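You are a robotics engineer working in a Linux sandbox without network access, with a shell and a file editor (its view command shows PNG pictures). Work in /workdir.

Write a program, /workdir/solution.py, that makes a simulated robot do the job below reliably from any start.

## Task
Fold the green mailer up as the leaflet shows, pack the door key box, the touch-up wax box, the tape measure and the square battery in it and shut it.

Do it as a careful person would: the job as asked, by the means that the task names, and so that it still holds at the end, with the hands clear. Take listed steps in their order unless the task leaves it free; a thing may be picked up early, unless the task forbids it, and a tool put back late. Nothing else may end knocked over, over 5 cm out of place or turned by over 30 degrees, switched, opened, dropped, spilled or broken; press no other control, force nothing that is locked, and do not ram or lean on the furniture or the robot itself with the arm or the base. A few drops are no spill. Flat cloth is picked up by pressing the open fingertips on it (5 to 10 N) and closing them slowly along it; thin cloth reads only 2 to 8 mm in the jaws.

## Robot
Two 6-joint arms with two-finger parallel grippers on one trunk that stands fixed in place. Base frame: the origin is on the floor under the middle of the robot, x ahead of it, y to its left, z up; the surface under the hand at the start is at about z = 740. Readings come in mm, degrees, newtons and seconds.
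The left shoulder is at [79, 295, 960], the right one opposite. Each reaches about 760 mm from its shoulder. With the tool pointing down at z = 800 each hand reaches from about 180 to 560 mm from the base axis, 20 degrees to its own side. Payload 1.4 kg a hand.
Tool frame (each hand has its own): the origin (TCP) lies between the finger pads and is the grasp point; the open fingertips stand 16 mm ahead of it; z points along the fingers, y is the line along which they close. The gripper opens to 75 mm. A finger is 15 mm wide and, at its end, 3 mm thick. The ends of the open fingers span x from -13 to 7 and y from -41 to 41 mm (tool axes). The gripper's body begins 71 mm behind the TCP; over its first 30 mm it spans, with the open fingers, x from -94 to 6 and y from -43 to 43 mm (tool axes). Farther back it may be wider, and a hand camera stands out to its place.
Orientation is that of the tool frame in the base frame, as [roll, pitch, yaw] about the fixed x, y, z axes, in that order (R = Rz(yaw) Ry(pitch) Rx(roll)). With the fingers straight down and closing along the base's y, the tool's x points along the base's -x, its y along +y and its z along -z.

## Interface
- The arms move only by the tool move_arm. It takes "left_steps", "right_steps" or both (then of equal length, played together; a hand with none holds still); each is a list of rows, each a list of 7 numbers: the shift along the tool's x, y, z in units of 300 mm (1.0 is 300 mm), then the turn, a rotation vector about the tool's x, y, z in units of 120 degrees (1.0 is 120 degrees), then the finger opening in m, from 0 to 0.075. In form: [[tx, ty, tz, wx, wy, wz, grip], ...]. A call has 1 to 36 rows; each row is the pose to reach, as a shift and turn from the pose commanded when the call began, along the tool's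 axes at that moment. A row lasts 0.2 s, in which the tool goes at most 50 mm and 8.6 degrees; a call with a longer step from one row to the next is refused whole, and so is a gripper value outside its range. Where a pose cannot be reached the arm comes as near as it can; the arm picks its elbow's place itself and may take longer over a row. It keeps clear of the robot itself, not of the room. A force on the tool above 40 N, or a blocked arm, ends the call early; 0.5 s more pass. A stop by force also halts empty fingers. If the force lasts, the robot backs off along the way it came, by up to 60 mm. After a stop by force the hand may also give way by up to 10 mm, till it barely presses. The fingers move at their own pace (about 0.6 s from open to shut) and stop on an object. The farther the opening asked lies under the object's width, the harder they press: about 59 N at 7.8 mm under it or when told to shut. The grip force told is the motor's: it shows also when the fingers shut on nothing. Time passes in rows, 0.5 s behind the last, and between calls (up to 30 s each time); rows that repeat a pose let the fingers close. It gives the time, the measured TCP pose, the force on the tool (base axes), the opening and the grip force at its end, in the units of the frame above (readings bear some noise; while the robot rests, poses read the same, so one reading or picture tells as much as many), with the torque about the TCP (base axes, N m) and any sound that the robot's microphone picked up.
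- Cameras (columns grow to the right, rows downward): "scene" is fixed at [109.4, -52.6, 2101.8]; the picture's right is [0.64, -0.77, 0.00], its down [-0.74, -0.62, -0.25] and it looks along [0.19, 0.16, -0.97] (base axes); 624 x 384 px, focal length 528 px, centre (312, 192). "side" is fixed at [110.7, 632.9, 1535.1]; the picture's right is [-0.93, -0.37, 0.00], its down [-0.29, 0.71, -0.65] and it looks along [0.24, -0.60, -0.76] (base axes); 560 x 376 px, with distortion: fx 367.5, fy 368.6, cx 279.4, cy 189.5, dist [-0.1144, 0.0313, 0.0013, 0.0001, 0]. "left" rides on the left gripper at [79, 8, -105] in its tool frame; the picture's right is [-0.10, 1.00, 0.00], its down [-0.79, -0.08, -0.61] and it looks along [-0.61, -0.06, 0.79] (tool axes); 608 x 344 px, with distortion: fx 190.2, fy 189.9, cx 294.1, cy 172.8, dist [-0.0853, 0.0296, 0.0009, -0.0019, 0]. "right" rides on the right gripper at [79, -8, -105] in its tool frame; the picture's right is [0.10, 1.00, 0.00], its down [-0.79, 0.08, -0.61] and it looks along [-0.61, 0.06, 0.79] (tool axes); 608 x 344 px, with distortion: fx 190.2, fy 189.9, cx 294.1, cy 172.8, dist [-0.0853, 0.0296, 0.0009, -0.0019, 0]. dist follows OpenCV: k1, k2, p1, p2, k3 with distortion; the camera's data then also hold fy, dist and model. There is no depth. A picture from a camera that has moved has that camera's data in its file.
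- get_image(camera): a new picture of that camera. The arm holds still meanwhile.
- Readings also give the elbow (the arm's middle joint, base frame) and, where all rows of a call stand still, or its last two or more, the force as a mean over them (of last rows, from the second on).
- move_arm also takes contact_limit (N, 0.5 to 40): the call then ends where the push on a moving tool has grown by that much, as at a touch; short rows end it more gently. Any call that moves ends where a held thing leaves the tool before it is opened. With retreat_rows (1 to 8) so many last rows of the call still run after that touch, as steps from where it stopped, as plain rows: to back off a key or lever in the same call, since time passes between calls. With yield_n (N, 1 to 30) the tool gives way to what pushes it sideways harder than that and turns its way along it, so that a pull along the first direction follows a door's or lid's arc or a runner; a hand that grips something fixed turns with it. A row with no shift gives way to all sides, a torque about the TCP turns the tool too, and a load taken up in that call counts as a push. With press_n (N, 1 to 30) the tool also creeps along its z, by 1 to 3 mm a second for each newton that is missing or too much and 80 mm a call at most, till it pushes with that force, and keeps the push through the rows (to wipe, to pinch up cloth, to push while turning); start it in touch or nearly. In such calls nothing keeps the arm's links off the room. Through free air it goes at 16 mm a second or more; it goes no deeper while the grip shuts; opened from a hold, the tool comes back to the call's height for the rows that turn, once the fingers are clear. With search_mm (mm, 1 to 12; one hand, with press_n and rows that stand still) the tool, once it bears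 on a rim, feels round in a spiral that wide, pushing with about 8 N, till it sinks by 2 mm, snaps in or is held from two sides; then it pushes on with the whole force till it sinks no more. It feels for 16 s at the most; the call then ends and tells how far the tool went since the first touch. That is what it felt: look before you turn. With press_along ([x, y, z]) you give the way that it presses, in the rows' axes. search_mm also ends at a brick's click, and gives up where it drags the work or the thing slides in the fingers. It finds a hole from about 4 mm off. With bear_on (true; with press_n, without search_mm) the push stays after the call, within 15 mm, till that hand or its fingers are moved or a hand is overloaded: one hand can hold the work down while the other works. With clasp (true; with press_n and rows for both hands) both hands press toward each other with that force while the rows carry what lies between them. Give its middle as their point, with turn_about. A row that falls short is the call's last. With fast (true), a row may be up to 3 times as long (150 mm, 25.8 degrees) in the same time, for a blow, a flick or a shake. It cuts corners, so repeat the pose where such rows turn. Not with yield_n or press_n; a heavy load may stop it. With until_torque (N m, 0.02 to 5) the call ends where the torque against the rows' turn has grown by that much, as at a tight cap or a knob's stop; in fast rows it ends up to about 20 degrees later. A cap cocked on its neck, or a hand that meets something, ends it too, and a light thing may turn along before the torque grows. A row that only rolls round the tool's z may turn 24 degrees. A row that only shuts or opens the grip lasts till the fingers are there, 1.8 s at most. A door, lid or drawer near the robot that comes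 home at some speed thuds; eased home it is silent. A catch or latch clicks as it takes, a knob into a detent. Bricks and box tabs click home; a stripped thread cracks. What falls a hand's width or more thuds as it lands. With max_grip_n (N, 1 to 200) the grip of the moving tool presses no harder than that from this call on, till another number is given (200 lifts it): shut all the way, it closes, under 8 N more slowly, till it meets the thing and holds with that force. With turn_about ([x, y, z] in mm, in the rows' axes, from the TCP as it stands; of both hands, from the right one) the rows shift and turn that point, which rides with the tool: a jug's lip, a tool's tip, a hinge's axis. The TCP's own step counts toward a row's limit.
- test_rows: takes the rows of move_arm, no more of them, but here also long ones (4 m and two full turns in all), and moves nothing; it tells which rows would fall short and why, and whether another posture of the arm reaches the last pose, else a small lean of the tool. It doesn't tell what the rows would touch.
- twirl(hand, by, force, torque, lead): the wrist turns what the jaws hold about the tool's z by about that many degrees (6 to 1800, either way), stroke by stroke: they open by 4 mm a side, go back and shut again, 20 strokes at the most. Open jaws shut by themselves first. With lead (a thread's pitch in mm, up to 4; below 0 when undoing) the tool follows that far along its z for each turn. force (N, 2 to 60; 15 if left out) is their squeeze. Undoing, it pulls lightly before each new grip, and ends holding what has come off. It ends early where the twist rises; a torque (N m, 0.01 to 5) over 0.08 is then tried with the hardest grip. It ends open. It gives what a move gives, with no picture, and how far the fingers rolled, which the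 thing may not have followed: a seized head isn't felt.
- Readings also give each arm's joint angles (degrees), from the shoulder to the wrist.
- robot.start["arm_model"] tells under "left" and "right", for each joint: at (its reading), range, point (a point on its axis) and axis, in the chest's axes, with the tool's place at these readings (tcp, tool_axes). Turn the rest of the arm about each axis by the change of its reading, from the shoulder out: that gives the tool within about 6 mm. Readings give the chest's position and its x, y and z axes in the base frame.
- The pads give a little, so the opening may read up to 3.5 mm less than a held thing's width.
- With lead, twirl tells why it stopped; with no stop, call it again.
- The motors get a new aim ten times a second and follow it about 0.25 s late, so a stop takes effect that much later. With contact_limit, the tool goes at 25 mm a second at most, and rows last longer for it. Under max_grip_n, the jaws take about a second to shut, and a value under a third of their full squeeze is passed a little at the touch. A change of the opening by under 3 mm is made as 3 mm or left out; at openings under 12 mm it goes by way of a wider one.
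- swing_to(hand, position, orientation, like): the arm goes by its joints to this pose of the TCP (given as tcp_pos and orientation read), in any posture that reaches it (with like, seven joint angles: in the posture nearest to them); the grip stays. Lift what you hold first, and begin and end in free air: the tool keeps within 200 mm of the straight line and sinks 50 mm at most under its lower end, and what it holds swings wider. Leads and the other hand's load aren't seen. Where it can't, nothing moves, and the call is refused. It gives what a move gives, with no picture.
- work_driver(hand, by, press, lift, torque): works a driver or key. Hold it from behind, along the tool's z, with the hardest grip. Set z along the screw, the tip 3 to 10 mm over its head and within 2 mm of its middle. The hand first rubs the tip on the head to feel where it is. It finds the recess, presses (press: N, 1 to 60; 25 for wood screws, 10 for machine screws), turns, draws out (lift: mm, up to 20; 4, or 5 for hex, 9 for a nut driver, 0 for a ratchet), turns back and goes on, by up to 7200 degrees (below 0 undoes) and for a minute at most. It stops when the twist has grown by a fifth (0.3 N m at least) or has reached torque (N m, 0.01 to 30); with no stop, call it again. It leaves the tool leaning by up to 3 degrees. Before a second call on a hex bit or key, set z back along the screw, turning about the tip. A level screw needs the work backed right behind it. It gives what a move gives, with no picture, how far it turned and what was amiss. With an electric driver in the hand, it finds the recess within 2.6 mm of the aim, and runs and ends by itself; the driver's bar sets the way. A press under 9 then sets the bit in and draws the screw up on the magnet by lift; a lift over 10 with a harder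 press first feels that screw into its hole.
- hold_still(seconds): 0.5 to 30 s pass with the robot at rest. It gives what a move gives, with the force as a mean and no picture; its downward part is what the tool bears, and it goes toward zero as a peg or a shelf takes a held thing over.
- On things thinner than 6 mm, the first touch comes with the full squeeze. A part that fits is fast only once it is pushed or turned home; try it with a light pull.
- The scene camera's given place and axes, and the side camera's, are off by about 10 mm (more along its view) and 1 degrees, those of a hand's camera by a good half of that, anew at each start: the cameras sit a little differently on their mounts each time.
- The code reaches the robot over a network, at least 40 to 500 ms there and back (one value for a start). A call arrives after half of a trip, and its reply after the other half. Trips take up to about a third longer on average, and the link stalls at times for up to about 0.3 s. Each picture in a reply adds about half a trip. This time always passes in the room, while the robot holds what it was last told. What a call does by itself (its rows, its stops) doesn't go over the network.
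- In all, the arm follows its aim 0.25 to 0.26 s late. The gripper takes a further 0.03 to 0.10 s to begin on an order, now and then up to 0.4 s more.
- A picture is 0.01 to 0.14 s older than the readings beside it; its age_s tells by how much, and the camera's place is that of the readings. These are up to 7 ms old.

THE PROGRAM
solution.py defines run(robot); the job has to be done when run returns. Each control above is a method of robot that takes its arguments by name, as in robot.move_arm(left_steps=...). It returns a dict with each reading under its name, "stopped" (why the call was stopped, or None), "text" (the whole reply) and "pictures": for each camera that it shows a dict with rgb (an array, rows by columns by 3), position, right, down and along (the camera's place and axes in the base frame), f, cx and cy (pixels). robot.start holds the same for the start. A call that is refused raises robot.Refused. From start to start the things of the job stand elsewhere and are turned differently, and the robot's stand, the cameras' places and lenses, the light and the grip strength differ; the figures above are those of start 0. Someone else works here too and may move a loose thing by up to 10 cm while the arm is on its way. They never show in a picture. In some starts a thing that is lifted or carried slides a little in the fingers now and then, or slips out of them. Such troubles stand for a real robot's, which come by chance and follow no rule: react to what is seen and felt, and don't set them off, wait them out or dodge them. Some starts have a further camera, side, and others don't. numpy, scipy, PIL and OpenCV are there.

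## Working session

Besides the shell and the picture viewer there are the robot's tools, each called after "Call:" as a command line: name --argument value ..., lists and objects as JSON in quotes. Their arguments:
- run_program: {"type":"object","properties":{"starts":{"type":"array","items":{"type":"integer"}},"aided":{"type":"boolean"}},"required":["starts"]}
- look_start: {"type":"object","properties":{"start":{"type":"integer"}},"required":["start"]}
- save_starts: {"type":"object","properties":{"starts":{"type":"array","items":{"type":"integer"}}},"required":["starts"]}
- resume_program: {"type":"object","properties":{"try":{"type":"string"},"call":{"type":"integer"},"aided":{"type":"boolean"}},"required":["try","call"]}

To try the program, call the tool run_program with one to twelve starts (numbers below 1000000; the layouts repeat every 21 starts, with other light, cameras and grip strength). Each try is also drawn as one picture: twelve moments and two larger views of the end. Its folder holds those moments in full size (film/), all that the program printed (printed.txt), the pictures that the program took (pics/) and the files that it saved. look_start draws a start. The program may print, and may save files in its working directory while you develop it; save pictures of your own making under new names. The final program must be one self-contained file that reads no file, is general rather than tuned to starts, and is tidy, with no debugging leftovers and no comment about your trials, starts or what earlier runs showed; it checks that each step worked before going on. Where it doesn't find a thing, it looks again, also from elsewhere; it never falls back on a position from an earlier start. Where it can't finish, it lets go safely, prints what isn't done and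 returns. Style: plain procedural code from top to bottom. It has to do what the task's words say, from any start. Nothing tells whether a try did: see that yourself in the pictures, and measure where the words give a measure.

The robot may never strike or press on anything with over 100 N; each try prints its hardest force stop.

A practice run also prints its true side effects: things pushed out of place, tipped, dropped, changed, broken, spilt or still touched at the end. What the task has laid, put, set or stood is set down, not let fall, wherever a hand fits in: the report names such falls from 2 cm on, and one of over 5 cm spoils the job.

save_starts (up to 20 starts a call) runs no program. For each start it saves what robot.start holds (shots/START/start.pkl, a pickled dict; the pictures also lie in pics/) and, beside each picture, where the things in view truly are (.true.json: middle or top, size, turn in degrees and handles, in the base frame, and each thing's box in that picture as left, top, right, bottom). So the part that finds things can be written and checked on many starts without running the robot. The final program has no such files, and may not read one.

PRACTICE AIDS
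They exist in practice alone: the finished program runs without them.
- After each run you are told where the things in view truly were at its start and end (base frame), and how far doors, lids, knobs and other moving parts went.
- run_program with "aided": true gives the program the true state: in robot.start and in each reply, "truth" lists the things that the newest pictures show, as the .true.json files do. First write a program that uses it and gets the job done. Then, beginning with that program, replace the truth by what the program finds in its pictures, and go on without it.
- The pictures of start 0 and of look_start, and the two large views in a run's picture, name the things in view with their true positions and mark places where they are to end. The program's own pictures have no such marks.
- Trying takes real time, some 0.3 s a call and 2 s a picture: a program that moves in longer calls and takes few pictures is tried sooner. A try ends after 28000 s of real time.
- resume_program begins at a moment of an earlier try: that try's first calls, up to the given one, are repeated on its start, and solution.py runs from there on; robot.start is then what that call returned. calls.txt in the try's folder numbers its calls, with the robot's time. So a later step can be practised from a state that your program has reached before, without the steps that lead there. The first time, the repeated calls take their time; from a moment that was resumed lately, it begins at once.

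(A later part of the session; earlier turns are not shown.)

```bash
cd /workdir; wc -l src/*; ls runs | tail -8
```

```text
  302 src/a_core.py
   89 src/b_model.py
  359 src/c_see.py
  105 src/c_things.py
  399 src/d_fold.py
  170 src/e_pack.py
  191 src/f_run.py
 1615 total
050_start20
050_start3
050_start5
050_start6
050_start7
050_start9
051_start7
052_start7
```

```bash
cd /workdir; cat src/a_core.py src/b_model.py
```

```text
"""Fold the green mailer up, pack the four things in it and shut it.

Lengths are in mm, angles in degrees, poses are 4 x 4 matrices. The box frame has its origin under the middle of the
mailer's base, u toward the right side wall and v toward the lid. A step that goes wrong raises RuntimeError.
"""
import re
from contextlib import suppress
from itertools import product

import cv2
import numpy as np
from scipy.spatial.transform import Rotation

HANDS = ('left', 'right')
X, Y, Z = np.eye(3)
TABLE = 740.0
WALL = -450.0  # the room's wall may stand this near on the right
S = {}  # all that the program knows at the moment


def expect(condition, trouble):
    if not condition:
        raise RuntimeError(trouble)


# ---------------------------------------------------------------- geometry

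def sin(degrees):
    return np.sin(np.radians(degrees))


def cos(degrees):
    return np.cos(np.radians(degrees))


def wrapped(degrees):
    return (degrees + 180) % 360 - 180


def unit(vector):
    return np.asarray(vector, float) / (np.linalg.norm(vector) + 1e-12)


def rot(axis, degrees=1.0):
    return cv2.Rodrigues(np.radians(degrees * np.asarray(axis, float)))[0]


def turn_of(T):
    return Rotation.from_matrix(T[:3, :3]).as_rotvec(degrees=True)


def aim(z, x):
    """The orientation with this z axis whose x axis comes nearest to x."""
    z = unit(z)
    x = unit(x - z * np.dot(x, z))
    return np.column_stack([x, np.cross(z, x), z])


def frame(R, p):
    T = np.eye(4)
    T[:3, :3], T[:3, 3] = R, p
    return T


def inv(T):
    return frame(T[:3, :3].T, -T[:3, :3].T @ T[:3, 3])


def apply(T, points):
    return np.asarray(points, float) @ T[:3, :3].T + T[:3, 3]


def shifted(T, by):
    return frame(T[:3, :3], T[:3, 3] + by)


def nudged(T, by):
    return frame(rot(by[3:]) @ T[:3, :3], T[:3, 3] + by[:3])


def blend(A, B, share):
    return frame(A[:3, :3] @ rot(turn_of(inv(A) @ B), share), A[:3, 3] + share * (B[:3, 3] - A[:3, 3]))


def on_table(place):
    """The frame of a place on the table, given as x, y and yaw."""
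    return frame(rot(Z, place[2]), [place[0], place[1], TABLE])


def between(table, value):
    return [np.interp(value, table[:, 0], column) for column in table.T]


def solve(residuals, x, centre, sigma, scale, rounds):
    """Robust Gauss-Newton fit with a Gaussian prior. Gives the estimate and its covariance."""
    prior = 1 / np.asarray(sigma, float) ** 2
    for _ in range(rounds):
        r = residuals(x)
        J = np.array([(residuals(x + 0.01 * e) - r) / 0.01 for e in np.eye(len(x))]).T
        weight = 1 / (scale ** 2 + r ** 2)
        cover = np.linalg.inv(J.T @ (J * weight[:, None]) + np.diag(prior))
        x = x - cover @ (J.T @ (weight * r) + prior * (x - centre))
    return x, cover


# ---------------------------------------------------------------- the arms

LOWEST = np.array([-148, -88, 2, -88, 2, -118])
HIGHEST = np.array([173, 118, 175, 88, 178, 118])
STIFFNESS = np.array([80, 80, 80, 10, 10, 10])  # N m per radian
TIP = np.array([2, 0, 13.5])  # between the fingertips, in the tool frame

# The readings' errors: six joint offsets, the shoulder's place, two sags under gravity, the tool's place and turn.
ERROR_SIGMA = np.array([1.0, 2, 2.5, 3, 2, 1.5, 4, 4, 4, 1.0, 1.5, 0.7, 0.5, 0.7, 0.3, 0.3, 0.3])


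def other(hand):
    return HANDS[1 - HANDS.index(hand)]


def side_of(hand):
    return 1 if hand == 'left' else -1


def links(hand, q):
    """The frames of the upper arm, the forearm, the wrist and the tool at these joint angles."""
    s = side_of(hand)
    upper = frame(rot(Z, -s * q[0]), [60, 300 * s, 960]) @ frame(rot(Y, q[1]), 20 * X)
    fore = upper @ frame(rot(Y, q[2] - 90), 264 * Z)
    wrist = fore @ frame(rot(Y, q[3]), [245, 0, 60])
    flange = wrist @ frame(rot(Z, s * (q[4] - 90)) @ rot(X, -s * q[5]), 74 * X)
    return upper, fore, wrist, flange @ frame(rot(Y, 90), [166.3, 0, -44])


def pose_for(hand, q):
    return links(hand, q)[-1]


def joints_for(hand, T):
    s = side_of(hand)
    wrist = apply(T, [-44, 0, -166.3]) - [60, 300 * s, 960]
    bearing = np.arctan2(wrist[1], wrist[0])
    L = rot(Z, -np.degrees(bearing)) @ T[:3, :3]
    pitch = np.arctan2(-L[2, 2], L[0, 2])
    out, up = np.hypot(*wrist[:2]) - 20 - 74 * np.cos(pitch), wrist[2] + 74 * np.sin(pitch)
    bend = np.arccos(np.clip((out ** 2 + up ** 2 - 264 ** 2 - 252.2 ** 2) / (2 * 264 * 252.2), -1, 1))
    upper = np.arctan2(out, up) - np.arctan2(252.2 * np.sin(bend), 264 + 252.2 * np.cos(bend))
    swing, roll = np.arcsin(np.clip(L[1, 2], -1, 1)), np.arctan2(L[1, 0], L[1, 1])
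    return np.degrees([-s * bearing, upper, bend, pitch - upper - bend, s * swing, -s * roll]) + [0, 0, 13.76, 76.24, 90, 0]


def leeway(hand, T):
    """Degrees left at this pose till a joint's end or the stretched elbow."""
    q = joints_for(hand, T)
    return min(np.min(q - LOWEST), np.min(HIGHEST - q), q[2] - 30)


def gravity_share(q):
    upper, fore = sin(q[1]), sin(q[1] + q[2] - 13.76)
    return np.array([0, upper + 0.57 * fore - 1.3, fore - 0.85, 0, 0, 0])


def joint_error(q, error):
    return error[:6] + gravity_share(q) * np.r_[0, error[9:11], 0, 0, 0]


def true_pose(hand, q, error):
    return shifted(pose_for(hand, q + joint_error(q, error)), error[6:9]) @ nudged(np.eye(4), error[11:])


def joints_to_read(hand, T):
    """What the joints read when the hand truly stands at this pose."""
    error = S['error'][hand]
    q = joints_for(hand, shifted(T @ inv(nudged(np.eye(4), error[11:])), -error[6:9]))
    return q - joint_error(q - error[:6], error)


def reading(hand):
    R = Rotation.from_euler('xyz', S['reply'][hand + '_orientation'], degrees=True).as_matrix()
    return frame(R, S['reply'][hand + '_tcp_pos'])


def where(hand):
    return true_pose(hand, joints_for(hand, reading(hand)), S['error'][hand])


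def width(hand):
    return S['reply'][hand + '_gripper_width']


def pressing(hand, T, force):
    """The pose to ask for so that the fingertips, held up at the pose T, push with this force."""
    q = joints_for(hand, T)
    levers = np.array([apply(pose_for(hand, q + e), TIP) - apply(pose_for(hand, q - e), TIP) for e in np.eye(6)]) / 2
    return pose_for(hand, q + np.degrees(np.degrees(levers @ force) / 1000 / STIFFNESS))


# ---------------------------------------------------------------- moving

def in_rows(last, paths, grips, step, turn):
    """Cut the hands' paths into short rows of pose and opening. A grip is one opening, or one for each pose."""
    rows = {hand: [] for hand in paths}
    for k in range(max(map(len, paths.values()))):
        goal = {hand: path[min(k, len(path) - 1)] for hand, path in paths.items()}
        moves = [inv(last[hand]) @ goal[hand] for hand in paths]
        count = int(max(max(np.linalg.norm(M[:3, 3]) / step, np.linalg.norm(turn_of(M)) / turn) for M in moves) + 1)
        for hand in paths:
            grip = np.ravel(grips.get(hand, S['grip'][hand]))
            opening = float(grip[min(k, len(grip) - 1)])
            rows[hand] += [(blend(last[hand], goal[hand], (i + 1) / count), opening) for i in range(count)]
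        last = goal
    return rows


def play(paths, grips, **options):
    """Send these commanded poses to the robot. If card slips from a pinch and ends the call, go on with the rest."""
    rows = in_rows(S['command'], paths, grips, 48.0, 8.4)
    steps, idle = {}, dict(S['command'])
    for hand in paths:
        moves = [(inv(S['command'][hand]) @ T, opening) for T, opening in rows[hand][:36]]
        steps[hand + '_steps'] = [np.r_[M[:3, 3] / 300, turn_of(M) / 120, opening / 1000].tolist() for M, opening in moves]
        S['command'][hand], S['grip'][hand] = rows[hand][len(moves) - 1]
    reply = S['reply'] = S['robot'].move_arm(**steps, **options)
    S['clicks'] += reply['text'].count('click')
    count, done = len(rows[hand]), 36
    if 'short by' in reply['text']:
        S['astray'] |= set(paths)
    if reply['stopped']:
        S['command'], S['astray'] = {hand: reading(hand) for hand in HANDS}, set(HANDS)
        slip = re.search(r'row (\d+).*left the tool', reply['stopped'])
        if S['carrying'] or not slip:
            S['goal'] = {hand: where(hand) for hand in HANDS}
            raise RuntimeError(reply['stopped'])
        done = min(int(slip.group(1)), count - 1)
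        rows = {hand: rows.get(hand, [(idle[hand], S['grip'][hand])] * count) for hand in HANDS}
    if done < count:
        play({h: [T for T, _ in rows[h][done:]] for h in rows}, {h: [opening for _, opening in rows[h][done:]] for h in rows})


def drive(paths, grips=None, step=25.0, turn=5.0, rest=0, **options):
    """Take the true hands through lists of poses, making up for the joints' errors and friction."""
    commands, openings = {}, {}
    for hand, rows in in_rows(S['goal'], paths, grips or {}, step, turn).items():
        joints = joints_for(hand, reading(hand))
        lead = joints_for(hand, S['command'][hand]) - joints
        commands[hand], openings[hand] = [], []
        for T, opening in rows + rows[-1:] * rest:
            q = joints_to_read(hand, T)
            friction = np.array([0.3, np.clip(1.15 + 0.9 * gravity_share(q)[1], 0.8, 1.4), 0.65, 0.68, 0.7, 0.76])
            moving = np.abs(q - joints) > 0.08
            lead = np.where(moving, friction * np.sign(q - joints), np.clip(lead, -friction, friction))
            joints = np.where(moving, q, joints)
            commands[hand].append(pose_for(hand, np.clip(joints + lead, LOWEST + 1, HIGHEST - 1)))
            openings[hand].append(opening)
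        S['goal'][hand] = paths[hand][-1]
    play(commands, openings, **options)


def move(hand, *poses, grip=None, **options):
    drive({hand: list(poses) or [S['goal'][hand]]}, None if grip is None else {hand: grip}, **options)


def by_joints(hand, *poses):
    """A path from the hand's present goal through these poses, straight in the joints."""
    stops = [joints_for(hand, T) for T in (S['goal'][hand], *poses)]
    return [pose_for(hand, q) for a, b in zip(stops, stops[1:]) for q in np.linspace(a, b, 2 + int(np.abs(b - a).max() / 4.5))[1:]]


def travel(hand, *poses, grip=None):
    move(hand, *by_joints(hand, *poses), grip=grip, step=42, turn=7.5)


def find_command(hand):
    """Learn where the commanded pose is: free joints come to rest evenly on both sides of it."""
    q, rests = joints_for(hand, S['command'][hand]), []
    for sway in (3, -3):
        play({hand: [pose_for(hand, q + sway)] * 2 + [pose_for(hand, q)] * 2}, {})
        rests.append(joints_for(hand, reading(hand)))
    S['command'][hand] = pose_for(hand, np.mean(rests, 0))
    S['goal'][hand] = where(hand)
    S['astray'].discard(hand)


def upright(hand, point, lean):
    """The pose with the tips at this point of the room, the hand leaning toward its own side and its camera toward the robot."""
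    R = aim([0, -side_of(hand) * sin(lean), -cos(lean)], -X)
    return frame(R, point - R @ TIP)


def lookout(hand):
    return upright(hand, [390, 225 * side_of(hand), 965], 30)


def stand_back(*hands):
    """Take the hands to their lookouts, where they are out of the way and their cameras see the mailer."""
    away = [hand for hand in hands if not np.allclose(S['goal'][hand], lookout(hand), atol=0.5)]
    if away:
        drive({hand: by_joints(hand, lookout(hand)) for hand in away}, dict.fromkeys(away, 75), 42, 7.5, rest=1)
    for hand in sorted(S['astray'] & set(hands)):
        find_command(hand)


# ---------------------------------------------------------------- the shapes of the mailer and of the robot

CARD = 2.9
MIDDLE = np.array([0, 55, 0])  # of the flat blank


def mirrored(points):
    return [(-u, v) for u, v in points[::-1]]


def panels():
    """Each panel of the flat blank: its parent, a point and the axis of its crease, and its corners. The base can tip backward."""
    front = [(0.1, -100.5), (5.5, -102), (9.5, -106), (11, -111.5), (85, -111.5), (85, -54)]
    tuck = [(71.5, 216.5), (71.5, 250), (70, 257), (66, 263), (60, 267), (53, 268)]
    ear = [(85, 57), (130, 57), (133, 60.5), (133, 95), (109, 108), (85, 110.5)]
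    wing = [(77, 113), (85, 115), (94, 119.5), (106, 130), (117, 144), (125, 159), (125, 192), (77, 209)]
    table = {'base': ('table', 54 * Y, -X, [(88.3, -54), (88.3, 54), (-88.3, 54), (-88.3, -54)])}
    for name, parent, v, half in (('front', 'base', -54, front), ('back', 'base', 54, [(85, 54), (85, 111.7)]),
                                  ('lid', 'back', 111.7, [(77, 111.7), (77, 216.5)]), ('tuck', 'lid', 216.5, tuck)):
        table[name] = parent, v * Y, np.sign(v) * X, half + mirrored(half)
    for name, parent, u, corners in (
            ('front ear', 'front', 85, [(u, -v) for u, v in ear[::-1]]), ('back ear', 'back', 85, ear), ('wing', 'lid', 77, wing),
            ('outer', 'base', 88.3, [(88.3, -54.3), (146.3, -54.3), (146.3, 54.3), (88.3, 54.3)]),
            ('top', 'outer', 146.3, [(146.3, -51), (153.2, -51), (153.2, 51), (146.3, 51)]),
            ('inner', 'top', 153.2, [(153.2, -50.5), (207.5, -47.5), (207.5, 47.5), (153.2, 50.5)])):
        for s, side in ((1, 'right '), (-1, 'left ')):
            table[side + name] = parent if parent in table else side + parent, s * u * X, -s * Y, corners if s > 0 else mirrored(corners)
    return table


PANELS = panels()
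FOLDS = list(PANELS)


def panel_frames(folds):
    """Where each panel's flat coordinates come to lie in the box frame at these fold angles."""
    frames = {}
    for name in FOLDS:
        parent, crease, axis, _ = PANELS[name]
        R, pivot = rot(axis, folds.get(name, 0.0)), crease + CARD / 2 * Z
        frames[name] = frames.get(parent, np.eye(4)) @ frame(R, pivot - R @ pivot)
    return frames


def rims(spacing=4.5):
    """Points all round each panel: the panel's number, the point and the outward normal."""
    samples = []
    for number, (*_, corners) in enumerate(PANELS.values()):
        corners = np.pad(np.array(corners, float), ((0, 0), (0, 1)))
        for a, b in zip(corners, np.roll(corners, -1, 0)):
            count = max(1, round(np.linalg.norm(b - a) / spacing))
            samples += [(number, a + (i + 0.5) / count * (b - a), unit(np.cross(b - a, Z))) for i in range(count)]
    return map(np.array, zip(*samples))


RIM_PANEL, RIM_POINT, RIM_NORMAL = rims()


def folded(box, folds, points, numbers=RIM_PANEL):
    """Where these points of the numbered panels are in the room."""
    frames = (box @ np.array(list(panel_frames(folds).values())))[numbers]
    return np.einsum('nij,nj->ni', frames[:, :3, :3], points) + frames[:, :3, 3]


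# The outline of a finger as its camera sees it, from the inner face of the jaw.
FINGER = np.array([(-47.1, 1.9, -35.2), (-16.1, -0.2, -0.7), (-3.3, -0.4, 12.8), (5.1, -0.4, 13.4), (8.4, 1.4, 14.5),
                   (7.9, 6.9, -13.9), (8.3, 21.7, -50.3), (11.3, 21.2, -61.0)])

# Balls that fill the upper arm, the forearm, the wrist and the hand: link, centre and radius.
BALLS = np.array([(0, 0, 0, z, 48) for z in range(0, 281, 40)] + [(1, x, 0, 60, 36) for x in range(0, 246, 35)]
                 + [(2, 37, 0, 29, 20), (2, 75, 0, 0, 30), (2, 75, 0, 40, 30), (2, 77, 0, 83, 34), (3, -44, 0, -160, 30), (3, -44, 0, -120, 28)]
                 + [(3, x, y, -84, 18) for x in (-9, -45, -80) for y in (-28, 0, 28)]
                 + [(3, 10, 0, -120, 11), (3, 32, 0, -120, 11), (3, 54, 0, -118, 11), (3, 82, 0, -116, 19)], float)
FINGER_BALLS = np.array([(1, 2, 7, 7), (-6, 3, -12, 12), (-12, 7, -35, 18), (-8, 10, -55, 15), (-40, 6, -55, 15), (-72, 6, -62, 15)], float)


def bulk(hand, T, opening):
    """Centres and radii of the balls that fill an arm with its hand at this pose."""
    frames = links(hand, joints_for(hand, T))
    jaw = FINGER_BALLS[:, :3] + opening / 2 * Y
    centres = [apply(frames[int(ball[0])], ball[1:4]) for ball in BALLS]
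    return np.vstack([centres, apply(T, jaw), apply(T, jaw * [1, -1, 1])]), np.r_[BALLS[:, 4], FINGER_BALLS[:, 3], FINGER_BALLS[:, 3]]




def wall_gap(hand, T):
    centres, radii = bulk(hand, T, 75)
    return np.min(centres[:, 1] - radii) - WALL
```

```bash
cd /workdir; cat src/d_fold.py
```

```text
# ---------------------------------------------------------------- poses

WORK = np.array([395.0, 0.0, -90.0])  # where the mailer is finished, with its lid away from the robot


def pose(point, z, x, jaw=(0, 0, 0), box=None):
    """The hand's pose with its tips at this point of the box frame; jaw leads from their middle to the tip that is meant."""
    R = aim(z, x)
    tip = TIP + np.sign(R[:, 1] @ jaw) * np.linalg.norm(jaw) * Y
    return (on_table(S['place']) if box is None else box) @ frame(R, point - R @ tip)


def in_box(*vector):
    return rot(Z, S['place'][2]) @ vector


# ---------------------------------------------------------------- laying the blank crosswise

def drag_blank(goal, limit):
    """Slide the flat blank toward the goal under one fingertip of each hand, by 50 degrees at most and not beyond x = limit."""
    start, turn = on_table(S['place']), wrapped(goal[2] - S['place'][2])
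    boxes = []
    for share in np.linspace(0, 50 / max(abs(turn), 50), 7):
        R = rot(Z, S['place'][2] + share * turn)
        box = frame(R, (1 - share) * apply(start, MIDDLE) + share * apply(on_table(goal), MIDDLE) - R @ MIDDLE)
        boxes.append(shifted(box, X * min(0, limit - apply(box, RIM_POINT)[:, 0].max())) if share else box)
    spots = np.array([(u, v, CARD) for u in range(-190, 191, 10) for v in range(-90, 251, 10)
                      if abs(u) < 60 or (abs(v) < 35 and not 70 < abs(u) < 100) or (abs(u) < 115 and 70 < abs(v) < 90)])
    tracks = np.stack([apply(box, spots) for box in boxes], 1)
    paths, pulls = {}, {}
    for hand in HANDS:
        liked = [np.clip(limit - 220, 350, 400), tracks[:, :, 1].mean() + 110 * side_of(hand)]
        track = tracks[np.argmin((((tracks[:, :, :2] - liked) * [1, 1.3]) ** 2).sum(2).max(1))]
        ways = [way / max(1.5, np.linalg.norm(way)) for way in np.diff(track, axis=0, prepend=track[:1])]
        paths[hand] = [upright(hand, point, 15) for point in track]
        pulls[hand] = [pressing(hand, shifted(T, 7 * way), 4 * way - 8 * Z) for T, way in zip(paths[hand], ways)]
    drive({hand: by_joints(hand, shifted(paths[hand][0], 90 * Z)) for hand in HANDS}, dict.fromkeys(HANDS, 0), 42, 7.5)
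    drive({hand: [shifted(paths[hand][0], 22 * Z)] for hand in HANDS})
    expect_in_place()
    drive({hand: [paths[hand][0], pulls[hand][0]] for hand in HANDS}, step=6)
    drive(pulls, step=8, rest=1)
    drive({hand: [pressing(hand, paths[hand][-1], -6 * Z), shifted(paths[hand][-1], 15 * Z)] for hand in HANDS}, step=7)
    drive({hand: [shifted(paths[hand][-1], 90 * Z)] for hand in HANDS})
    S['place'] = np.r_[boxes[-1][:2, 3], S['place'][2] + np.clip(turn, -50, 50)]


# ---------------------------------------------------------------- the front and back walls

def across(v, z, lean, jaw=0.0, beyond=20, box=None):
    """A pose over the blank lying crosswise, a little beyond its middle, with the fingers pointing toward the lid by lean."""
    near = -np.sign(cos(S['place'][2]))
    return pose([-near * beyond, v, z], [0, sin(lean), -cos(lean)], near * X, jaw * Y, box)


def on_front(angle, radius=34, raised=0, skew=0):
    """The hand gripping the front wall at this angle, with the base raised about the back crease; askew it can turn farther."""
    box = on_table(S['place']) @ panel_frames({'base': raised})['base']
    T = across(-54 - radius * cos(angle), CARD / 2 + radius * sin(angle), 90 - angle, box=box)
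    return T @ frame(rot(Y, -skew), TIP - rot(Y, -skew) @ TIP)


def behind(end, radius, angle, lean):
    """The shut fingers against the outside of the front wall (end -1) or of the back wall (end 1)."""
    return across(end * (54 + radius * cos(angle) + 4 * sin(angle)), CARD / 2 + radius * sin(angle) - 4 * cos(angle), -end * lean)


def lift_front_edge(hand):
    """Pinch the front wall between its edge and the base and roll the hand, so that the edge stays raised."""
    travel(hand, across(-42, 70, 2.5, 37.5, 28), grip=75)
    move(hand, across(-42, 25, 2.5, 37.5, 28))
    expect_in_place()
    move(hand, across(-42, -38, 2.5, 37.5, 28), step=6, rest=1)
    move(hand, grip=0, max_grip_n=12, rest=3)
    jaw = width(hand) / 2
    expect(jaw > 22, "the fingers missed the front wall's edge")
    move(hand, across(-42, -38, -22, jaw, 28), turn=3, rest=15)
    move(hand, across(-42, -10, -22, jaw, 28), step=8)
    move(hand, grip=75, rest=1)
    move(hand, across(-42, 30, -22, 37.5, 28), step=10, max_grip_n=200)
    S['folds']['front'] += 7


def slide_mailer(hand, goal):
    """Slide the mailer in the hand to this place, turning it before moving it away from the robot."""
    start, held = S['place'], inv(on_table(S['place'])) @ S['goal'][hand]
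    way = np.r_[goal[:2] - start[:2], wrapped(goal[2] - start[2])]
    places = [start + way * [share ** 2, share, share] for share in np.linspace(0, 1, 7)]
    move(hand, *[shifted(on_table(place) @ held, 2 * Z) for place in places], step=12, turn=3.5, rest=1)
    S['place'] = goal.copy()


def crease_long_walls(hand, goal):
    """Take the front wall by its raised edge, bend the back crease by lifting the base, then bend the front crease."""
    back, wall, tipped = other(hand), S['folds']['front'], S['folds']['base']
    if wall + 3 * tipped < 30:
        way = [across(-150, 40, 60, -17), across(-126, 4, 60, -17), across(-88, 4, 60, -17)]
    else:
        way = [on_front(wall, radius, tipped) for radius in (110, 80, 34)]
    drive({hand: by_joints(hand, shifted(way[0], 30 * Z), way[0]), back: by_joints(back, across(130, 100, -30))}, {hand: 34, back: 0}, 42, 7.5)
    expect_in_place()
    move(hand, *way[1:], step=6, rest=1)
    move(hand, on_front(max(30 - tipped, wall), raised=tipped), grip=0, rest=3)
    expect(width(hand) > 1.2, 'the fingers did not get under the front wall')
    slide_mailer(hand, goal)
    drive({hand: [on_front(30)], back: [across(100, 60, -30), across(85, 25, -30)]})
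    move(back, across(85, 1, -30), pressing(back, across(85, 0, -30), -14 * Z), step=5)
    move(hand, *[on_front(30 - a / 4, raised=a) for a in range(10, 71, 10)], rest=2)
    move(back, across(85, 1, -30), across(85, 15, -30), step=8)
    drive({hand: [on_front(30 - a / 4, raised=a) for a in (60, 45, 30, 15, 0)],
           back: [across(100, 50, -30), across(130, 100, -30), across(220, 200, -30)]})
    move(hand, grip=16, rest=1)
    move(hand, on_front(36, skew=30))
    move(hand, grip=0, rest=3)
    move(hand, *[on_front(a, skew=30) for a in range(42, 139, 12)], rest=15)
    move(hand, *[on_front(a, skew=30) for a in range(126, 77, -12)])
    move(hand, grip=30, rest=1)
    move(hand, on_front(78, 90, skew=30))
    S['folds'].update(base=0, front=72, back=30)


def fingertip(hand):
    return apply(inv(on_table(S['place'])) @ where(hand), TIP)


def bend_over(hand, end, course):
    """Push a long wall over with the shut fingers. The course gives its angle, their lean and their push inward and downward."""
    path = [pressing(hand, behind(end, 46, angle, lean), in_box(0, -end * inward, -down)) for angle, lean, inward, down in course]
    move(hand, *path, step=6, rest=3)
    _, v, z = fingertip(hand)
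    expect(z > 14 and -52 < end * v - 54 < -14, 'the fingers slid off the wall')
    return path


def overfold_long_walls(hand):
    """Press both long walls far over and hold them there, so that they spring back to upright."""
    back = other(hand)
    drive({hand: by_joints(hand, across(-125, 130, 12)), back: by_joints(back, across(60, 170, -25))}, dict.fromkeys(HANDS, 0), 42, 7.5)
    expect_in_place()
    move(back, across(36, 110, -25), across(24, 18 + 0.6 * S['folds']['base'], -25))
    move(back, across(24, 1, -25), pressing(back, across(24, 0, -25), -14 * Z), step=5)
    move(hand, across(-125, 30, 12), across(-90, 34, 12))
    front = bend_over(hand, -1, ((75, 14, 2, 0), (92, 20, 3.5, 0), (115, 35, 4.2, 2.5), (138, 60, 3, 6)))
    held = fingertip(hand)
    move(back, across(24, 1, -25), across(24, 20, -25), step=8)
    S['place'] = S['place'] + in_box(0, fingertip(hand)[1] - held[1], 0)
    move(back, across(80, 120, -25), across(220, 190, -28), across(278, 120, -34), across(275, 55, -42), across(245, 35, -52), across(205, 35, -60))
    move(back, *[behind(1, *p) for p in ((150, 28, 60), (150, 45, 60), (145, 62, 60), (100, 70, 60), (65, 75, 60), (48, 82, 55))], step=12)
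    rear = bend_over(back, 1, ((90, 50, 3, 0.5), (115, 40, 4.3, 3.5), (140, 25, 3, 7.5), (147, 20, 3, 10)))
    S['reply'] = S['robot'].hold_still(seconds=25)
    move(back, *rear[::-1], behind(1, 45, 70, 55), across(130, 60, -55), step=10)
    move(hand, *front[::-1], across(-125, 60, 12), step=10)
    drive({hand: [across(-140, 150, 20)], back: [across(210, 120, -45)]})
    S['folds'].update(base=0, front=82, back=82)


# ---------------------------------------------------------------- holding the mailer by its front wall

def over_front(hand, u, z, lean, wall, out=0):
    """The hand astride the front wall, which stands at the angle wall, with its camera and its lean toward its own side."""
    s = -side_of(hand)
    box = on_table(S['place']) @ frame(rot(X, 90 - wall), -54 * Y)
    return pose([s * u, -out, z], [-s * sin(lean), 0, -cos(lean)], s * X, box=box)


def holding(hand, wall):
    return over_front(hand, 44, 38, 36, wall)


def turn_mailer(hand):
    wall = S['folds']['front']
    travel(other(hand), upright(other(hand), [350, -365 * side_of(hand), 900], 0))
    travel(hand, across(100, 250, -25), across(0, 245, -25), across(-45, 170, -12, beyond=-10), grip=60)
    move(hand, over_front(hand, 30, 80, 15, wall, 5))
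    expect_in_place()
    move(hand, over_front(hand, 30, 34, 15, wall, 5), step=10)
    move(hand, over_front(hand, 30, 34, 15, wall), grip=0, rest=3)
    expect(width(hand) > 1.2, 'the fingers missed the front wall')
    slide_mailer(hand, WORK)
    move(hand, grip=50, rest=1)
    move(hand, over_front(hand, 30, 100, 15, wall))


def take_front(hand, wall):
    """Grip the front wall, set it to this angle and press the mailer down with it."""
    now = S['folds']['front']
    wide = over_front(hand, 44, 38, 36, now, 4)
    travel(hand, shifted(wide, in_box(-side_of(hand) * 90, -25, 80)), grip=54)
    move(hand, shifted(wide, 45 * Z))
    expect_in_place()
    move(hand, wide, step=10)
    move(hand, holding(hand, now), grip=0, rest=3)
    expect(width(hand) > 1.2, 'the fingers missed the front wall')
    S['holder'] = hand
    slide_mailer(hand, WORK)
    move(hand, pressing(hand, holding(hand, wall), -10 * Z), step=6)
    S['folds']['front'] = wall


def release_front():
    hand, S['holder'] = S['holder'], None
    loose = holding(hand, S['folds']['front'])
    move(hand, loose, step=8)
    move(hand, grip=44, rest=1)
    move(hand, shifted(loose, 45 * Z), shifted(loose, in_box(-side_of(hand) * 90, -25, 80)))


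# ---------------------------------------------------------------- ears and wings

# The flap's angle, the hand's lean outward and toward the robot, its twist and the fingertips' height.
EAR_COURSE = {'back': np.array([(-35, 42, 0, 0, 23), (10, 42, 0, 0, 23), (45, 42, 4, 0, 27), (90, 38, 20, 10, 30),
                                (125, 32, 28, 10, 28), (160, 28, 32, 10, 27)]),
              'front': np.array([(-35, 30, 10, 20, 24), (0, 30, 10, 20, 24), (45, 30, 5, 20, 27), (90, 30, 0, 15, 27),
                                 (125, 25, -5, 15, 27), (148, 25, -10, 15, 27)])}
WING_COURSE = np.array([(0, 55, -10, 0, 108), (45, 50, 2, 0, 108), (90, 42, 20, 10, 108), (125, 38, 30, 10, 108), (175, 34, 38, 10, 108)])


def on_flap(hand, u, v, course, angle):
    s = -side_of(hand)
    _, out, near, twist, z = between(course, angle)
    return pose([s * u, v, z], [-s * sin(out) / cos(out), sin(near) / cos(near), -1], [-s * cos(twist), -sin(twist), 0])


def fold_ear(hand, wall):
    """Push the ear of the front or back wall round with the shut fingers, far enough to stay turned in."""
    s, end = -side_of(hand), 1 if wall == 'back' else -1
    angles = np.arange(-35, 161, 15)
    path = [on_flap(hand, 85 + 36 * cos(a) + 6 * sin(a), end * (58 - 36 * sin(a) + 6 * cos(a)), EAR_COURSE[wall], a) for a in angles]
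    pushes = [pressing(hand, T, in_box(-s * sin(a), -end * cos(a), 0) * np.clip(a / 10, 0, 2.5)) for T, a in zip(path, angles)]
    travel(hand, shifted(path[0], in_box(s * 70, 0, 50)), grip=0)
    move(hand, shifted(path[0], in_box(s * 40, 0, 10)), path[0])
    move(hand, *pushes, step=6, turn=3.5, rest=12)
    move(hand, *path[:-7:-1], shifted(path[-7], in_box(s * 70, 0, 20)), step=15)
    S['folds'][f'{hand} {wall} ear'] = 90


def fold_wing(hand):
    s = -side_of(hand)
    angles = np.linspace(0, 152 if S['folds'][hand + ' wing'] < 30 else 168, 12)
    radii = np.interp(angles, [0, 45, 100, 150], [38, 31, 31, 36])
    path = [on_flap(hand, 77 + r * cos(a) + 3 * sin(a), 54 - 6 * cos(a) - r * sin(a), WING_COURSE, a) for a, r in zip(angles, radii)]
    pushes = [pressing(hand, T, 4.5 * in_box(-s * sin(a), -cos(a), 0)) for T, a in zip(path, angles)]
    travel(hand, shifted(path[0], in_box(s * 75, -30, 30)), grip=0)
    move(hand, shifted(path[0], in_box(s * 50, 30, 10)), shifted(path[0], in_box(0, 30, 0)))
    move(hand, *pushes, step=5, turn=3, rest=12)
    move(hand, *path[:3:-1], shifted(path[4], in_box(s * 70, -10, 20)), step=15)
    S['folds'][hand + ' wing'] = 90


# ---------------------------------------------------------------- the side walls

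# The angle of the outer wall and of the roll over it, the hand's lean outward and toward the robot, and its opening.
ROLL = ((65, 45, 60, 10, 40), (80, 60, 58, 15, 66), (90, 80, 52, 20, 72), (92, 100, 42, 25, 64), (92, 120, 30, 25, 54),
        (92, 140, 18, 25, 42), (92, 160, 8, 25, 28), (91, 170, 4, 25, 19), (90, 180, -2, 25, 12))


def from_side(hand, u, v, z, lean, near=0, jaw=0.0):
    """A pose at the mailer's end on the hand's own side; with jaw, the point is the inner fingertip."""
    s = -side_of(hand)
    R = rot(Y, s * lean) @ rot(X, near)
    return pose([s * u, v, z], R @ -Z, R @ -Y, R @ X * -s * jaw)


def right_back_wall(hand):
    """Push the back wall upright from behind."""
    way = [from_side(hand, 200, -5, 50, 58), from_side(hand, 190, 84, 35, 70, 14), from_side(hand, 75, 86, 35, 70, 12)]
    move(hand, *way, grip=0)
    move(hand, pressing(hand, from_side(hand, 75, 55, 38, 70, 10), in_box(0, -7, -4)), step=6, rest=10)
    move(hand, way[2], step=10)
    move(hand, *way[1::-1])


def get_under_flap(hand):
    """Lift the mailer a little and slide the shut fingers under its side flap."""
    holder = other(hand)
    low = holding(holder, 88)
    drive({holder: [low, shifted(low, 32 * Z)], hand: [from_side(hand, 240, -28, 60, 50), from_side(hand, 240, -28, 25, 50)]}, {hand: 0}, 15)
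    move(hand, from_side(hand, 230, -28, 6, 50), from_side(hand, 196, -28, 6, 56), step=10)
    drive({holder: [shifted(low, 28 * Z), low, pressing(holder, low, -12 * Z)],
           hand: [from_side(hand, 190, -25, 30, 60), from_side(hand, 175, -20, 40, 60), from_side(hand, 160, -15, 46, 60)]}, step=8)


def crease_wall_top(hand):
    """Raise the side flap and press it level over the ears."""
    s = -side_of(hand)
    course = ((143, 64, 64, 1, 0), (119, 78, 68, 2, 0), (92, 83, 72, 3, 0), (78, 81, 76, 5, 2), (69, 73, 80, 4, 5), (66, 64, 82, 2, 8), (66, 60, 82, 2, 10))
    move(hand, *[pressing(hand, from_side(hand, u, -5, z, lean, 10), in_box(-s * inward, 0, -down)) for u, z, lean, inward, down in course], step=5, rest=18)
    move(hand, *[from_side(hand, u, -5, z, lean, 10) for u, z, lean in ((68, 72, 80), (85, 85, 74), (120, 80, 66), (150, 60, 60))], step=10)


def roll_side_wall(hand):
    """Roll the inner wall down into the mailer with one fingertip while the other finger backs the outer wall."""
    move(hand, from_side(hand, 160, -10, 60, 60, 5), step=15)
    for outer, roll, lean, near, opening in ROLL:
        inner = panel_frames({'right outer': outer, 'right top': roll / 2, 'right inner': roll / 2})['right inner']
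        u, _, z = apply(inner, [193, 0, -2 * cos(roll / 2)])
        move(hand, from_side(hand, u, -10, z, lean, near, opening / 2), grip=opening, step=6, turn=3)


def seat_side_wall(hand):
    """Pinch the double wall and tip it inward till both its tabs have clicked."""
    for z, start, down in ((36, 6, 8), (50, 12, 16), (52, 14, 20), (48, 18, 20), (54, 10, 20), (50, 18, 24), (52, 4, 24)):
        if S['clicks'] >= 2:
            break
        move(hand, from_side(hand, 85, -5, z, start, 25), grip=18, step=5, rest=1)
        move(hand, grip=0, rest=3)
        for lean in (-10, -20):
            move(hand, pressing(hand, from_side(hand, 85, -5, z, lean, 25), -down * Z), step=4, turn=3, rest=1)
        move(hand, from_side(hand, 85, -5, z, -8, 25), grip=20, step=5, turn=4)
    move(hand, grip=24, rest=1)
    move(hand, from_side(hand, 85, -5, 60, 0, 25), from_side(hand, 100, -15, 100, 10, 25), grip=30)
    S['folds'].update({hand + ' outer': 90, hand + ' top': 90, hand + ' inner': 90, 'back': 88})


def press_side_wall(hand):
    """Lay the shut fingers across the double wall and press it fully down."""
    low = from_side(hand, 66, -5, 59, 80, 10)
    move(hand, from_side(hand, 100, -10, 100, 50, 15), shifted(low, 22 * Z), grip=0, turn=7)
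    move(hand, low, pressing(hand, low, -12 * Z), step=6, rest=3)
    move(hand, shifted(low, 22 * Z), from_side(hand, 170, -20, 110, 55, 10), step=15)


# ---------------------------------------------------------------- the lid

# The angles of the lid and the tuck flap, the fingertip's distance from the flap's crease, the hand's lean toward the robot,
# its opening, and its push toward and round the lid's crease.
TUCKING = ((0, 60, 33, 8, 60, 2, 0.5), (1, 76, 32, 6, 58, 5, 0.5), (3, 92, 33, 3, 52, 6, 0.5))
CLOSING = ((4, 100, 34, 0, 39, 6, 0), (5, 112, 35, 0, 33, 5, 0), (6, 120, 35, 0, 28, 4, 0.5), (20, 120, 35, 8, 28, 3, 2),
           (35, 120, 35, 18, 28, 2.5, 2), (50, 120, 35, 29, 28, 1.5, 2), (62, 120, 35, 37, 28, 1, 2), (71, 120, 35, 43, 28, 0.5, 2))


def lid_frame(panel, lid, tuck=0):
    return panel_frames({'back': 90, 'lid': lid, 'tuck': tuck})[panel]


def holding_tuck(hand, lid, tuck, out=0):
    along = np.array([side_of(hand) * cos(25), -sin(25), 0])
    return pose([-side_of(hand) * 44, 246, CARD / 2] - out * along, along, -Y, box=on_table(S['place']) @ lid_frame('tuck', lid, tuck))


def crease_tuck(hand):
    travel(hand, holding_tuck(hand, 0, 0, 60), grip=50)
    move(hand, holding_tuck(hand, 0, 0), step=12)
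    move(hand, grip=0, rest=3)
    expect(width(hand) > 1.2, 'the fingers missed the tuck flap')
    path = [holding_tuck(hand, -a / 5, a) for a in range(10, 101, 5)]
    move(hand, *path, turn=4, rest=15)
    move(hand, *path[:7:-1], holding_tuck(hand, 0, 52), turn=5)
    move(hand, grip=24, rest=1)
    move(hand, holding_tuck(hand, 0, 52, 70))
    S['folds']['tuck'] = 50


def astride_lid(hand, point, near, jaw):
    s = -side_of(hand)
    R = rot(X, near) @ rot(Y, s * 30)
    return pose(point + s * 5 * X, R @ -Z, R @ X * s, R @ Y * jaw)


def on_tuck(hand, lid, tuck, radius, near, opening, inward=0, closing=0):
    """The front fingertip on the tuck flap, pushing toward the lid's crease and round it."""
    point = apply(lid_frame('tuck', lid, tuck), [0, 216.5 + radius, -1])
    radial = unit([0, 54, 58] - point)
    return pressing(hand, astride_lid(hand, point, near, -opening / 2), in_box(*inward * radial + closing * np.cross(radial, X)))


def on_lid(hand, lid, near, opening, force=0):
    """The rear fingertip on the lid."""
    point = apply(lid_frame('lid', lid), [0, 185, -1])
    return pressing(hand, astride_lid(hand, point, near, opening / 2), force * in_box(0, -cos(lid), -sin(lid)))


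def press_tuck(hand):
    """Put the open fingers astride the lid's top and press the tuck flap level with the front one."""
    def above(height):
        lid = S['folds']['lid']
        return shifted(on_tuck(hand, lid, 60, 33, 8 + 0.58 * lid, 60), height * in_box(0, -sin(lid), cos(lid)))

    travel(hand, shifted(above(40), in_box(-side_of(hand) * 150, -30, 0)), grip=60)
    move(hand, above(36), max_grip_n=9, rest=1)
    expect(glance('lid', 'tuck'), 'the mailer is not to be made out')
    ajar = S['folds']['lid']
    move(hand, above(32), above(14), step=8)
    for lid, tuck, radius, near, opening, *push in TUCKING:
        move(hand, on_tuck(hand, ajar + lid, tuck, radius, near + 0.58 * ajar, opening, *push), grip=opening, step=6, turn=3)
    expect(not glance('lid', 'tuck') or S['folds']['tuck'] > 70, 'the finger missed the tuck flap')
    return ajar


def shut_lid(hand):
    """Pinch the tuck flap against the lid, lead it in behind the front wall and press the lid home."""
    ajar = press_tuck(hand)
    for lid, tuck, radius, near, opening, *push in CLOSING:
        ahead = ajar if lid < 10 else max(0, ajar + 6 - lid)
        move(hand, on_tuck(hand, lid + ahead, tuck, radius, near + 0.58 * ahead, opening, *push), grip=opening, step=6, turn=3)
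    for lid, near, opening, force in ((72, 25, 42, 3), (74, 10, 56, 4), (80, 0, 66, 6), (90, 0, 66, 10)):
        move(hand, on_lid(hand, lid, near, opening, force), grip=opening, step=5, turn=3)
    move(hand, rest=15, max_grip_n=200)
    move(hand, on_lid(hand, 90, 0, 66), shifted(on_lid(hand, 90, 0, 66), 60 * Z), step=8)
    S['folds'].update(lid=91, tuck=89)
```

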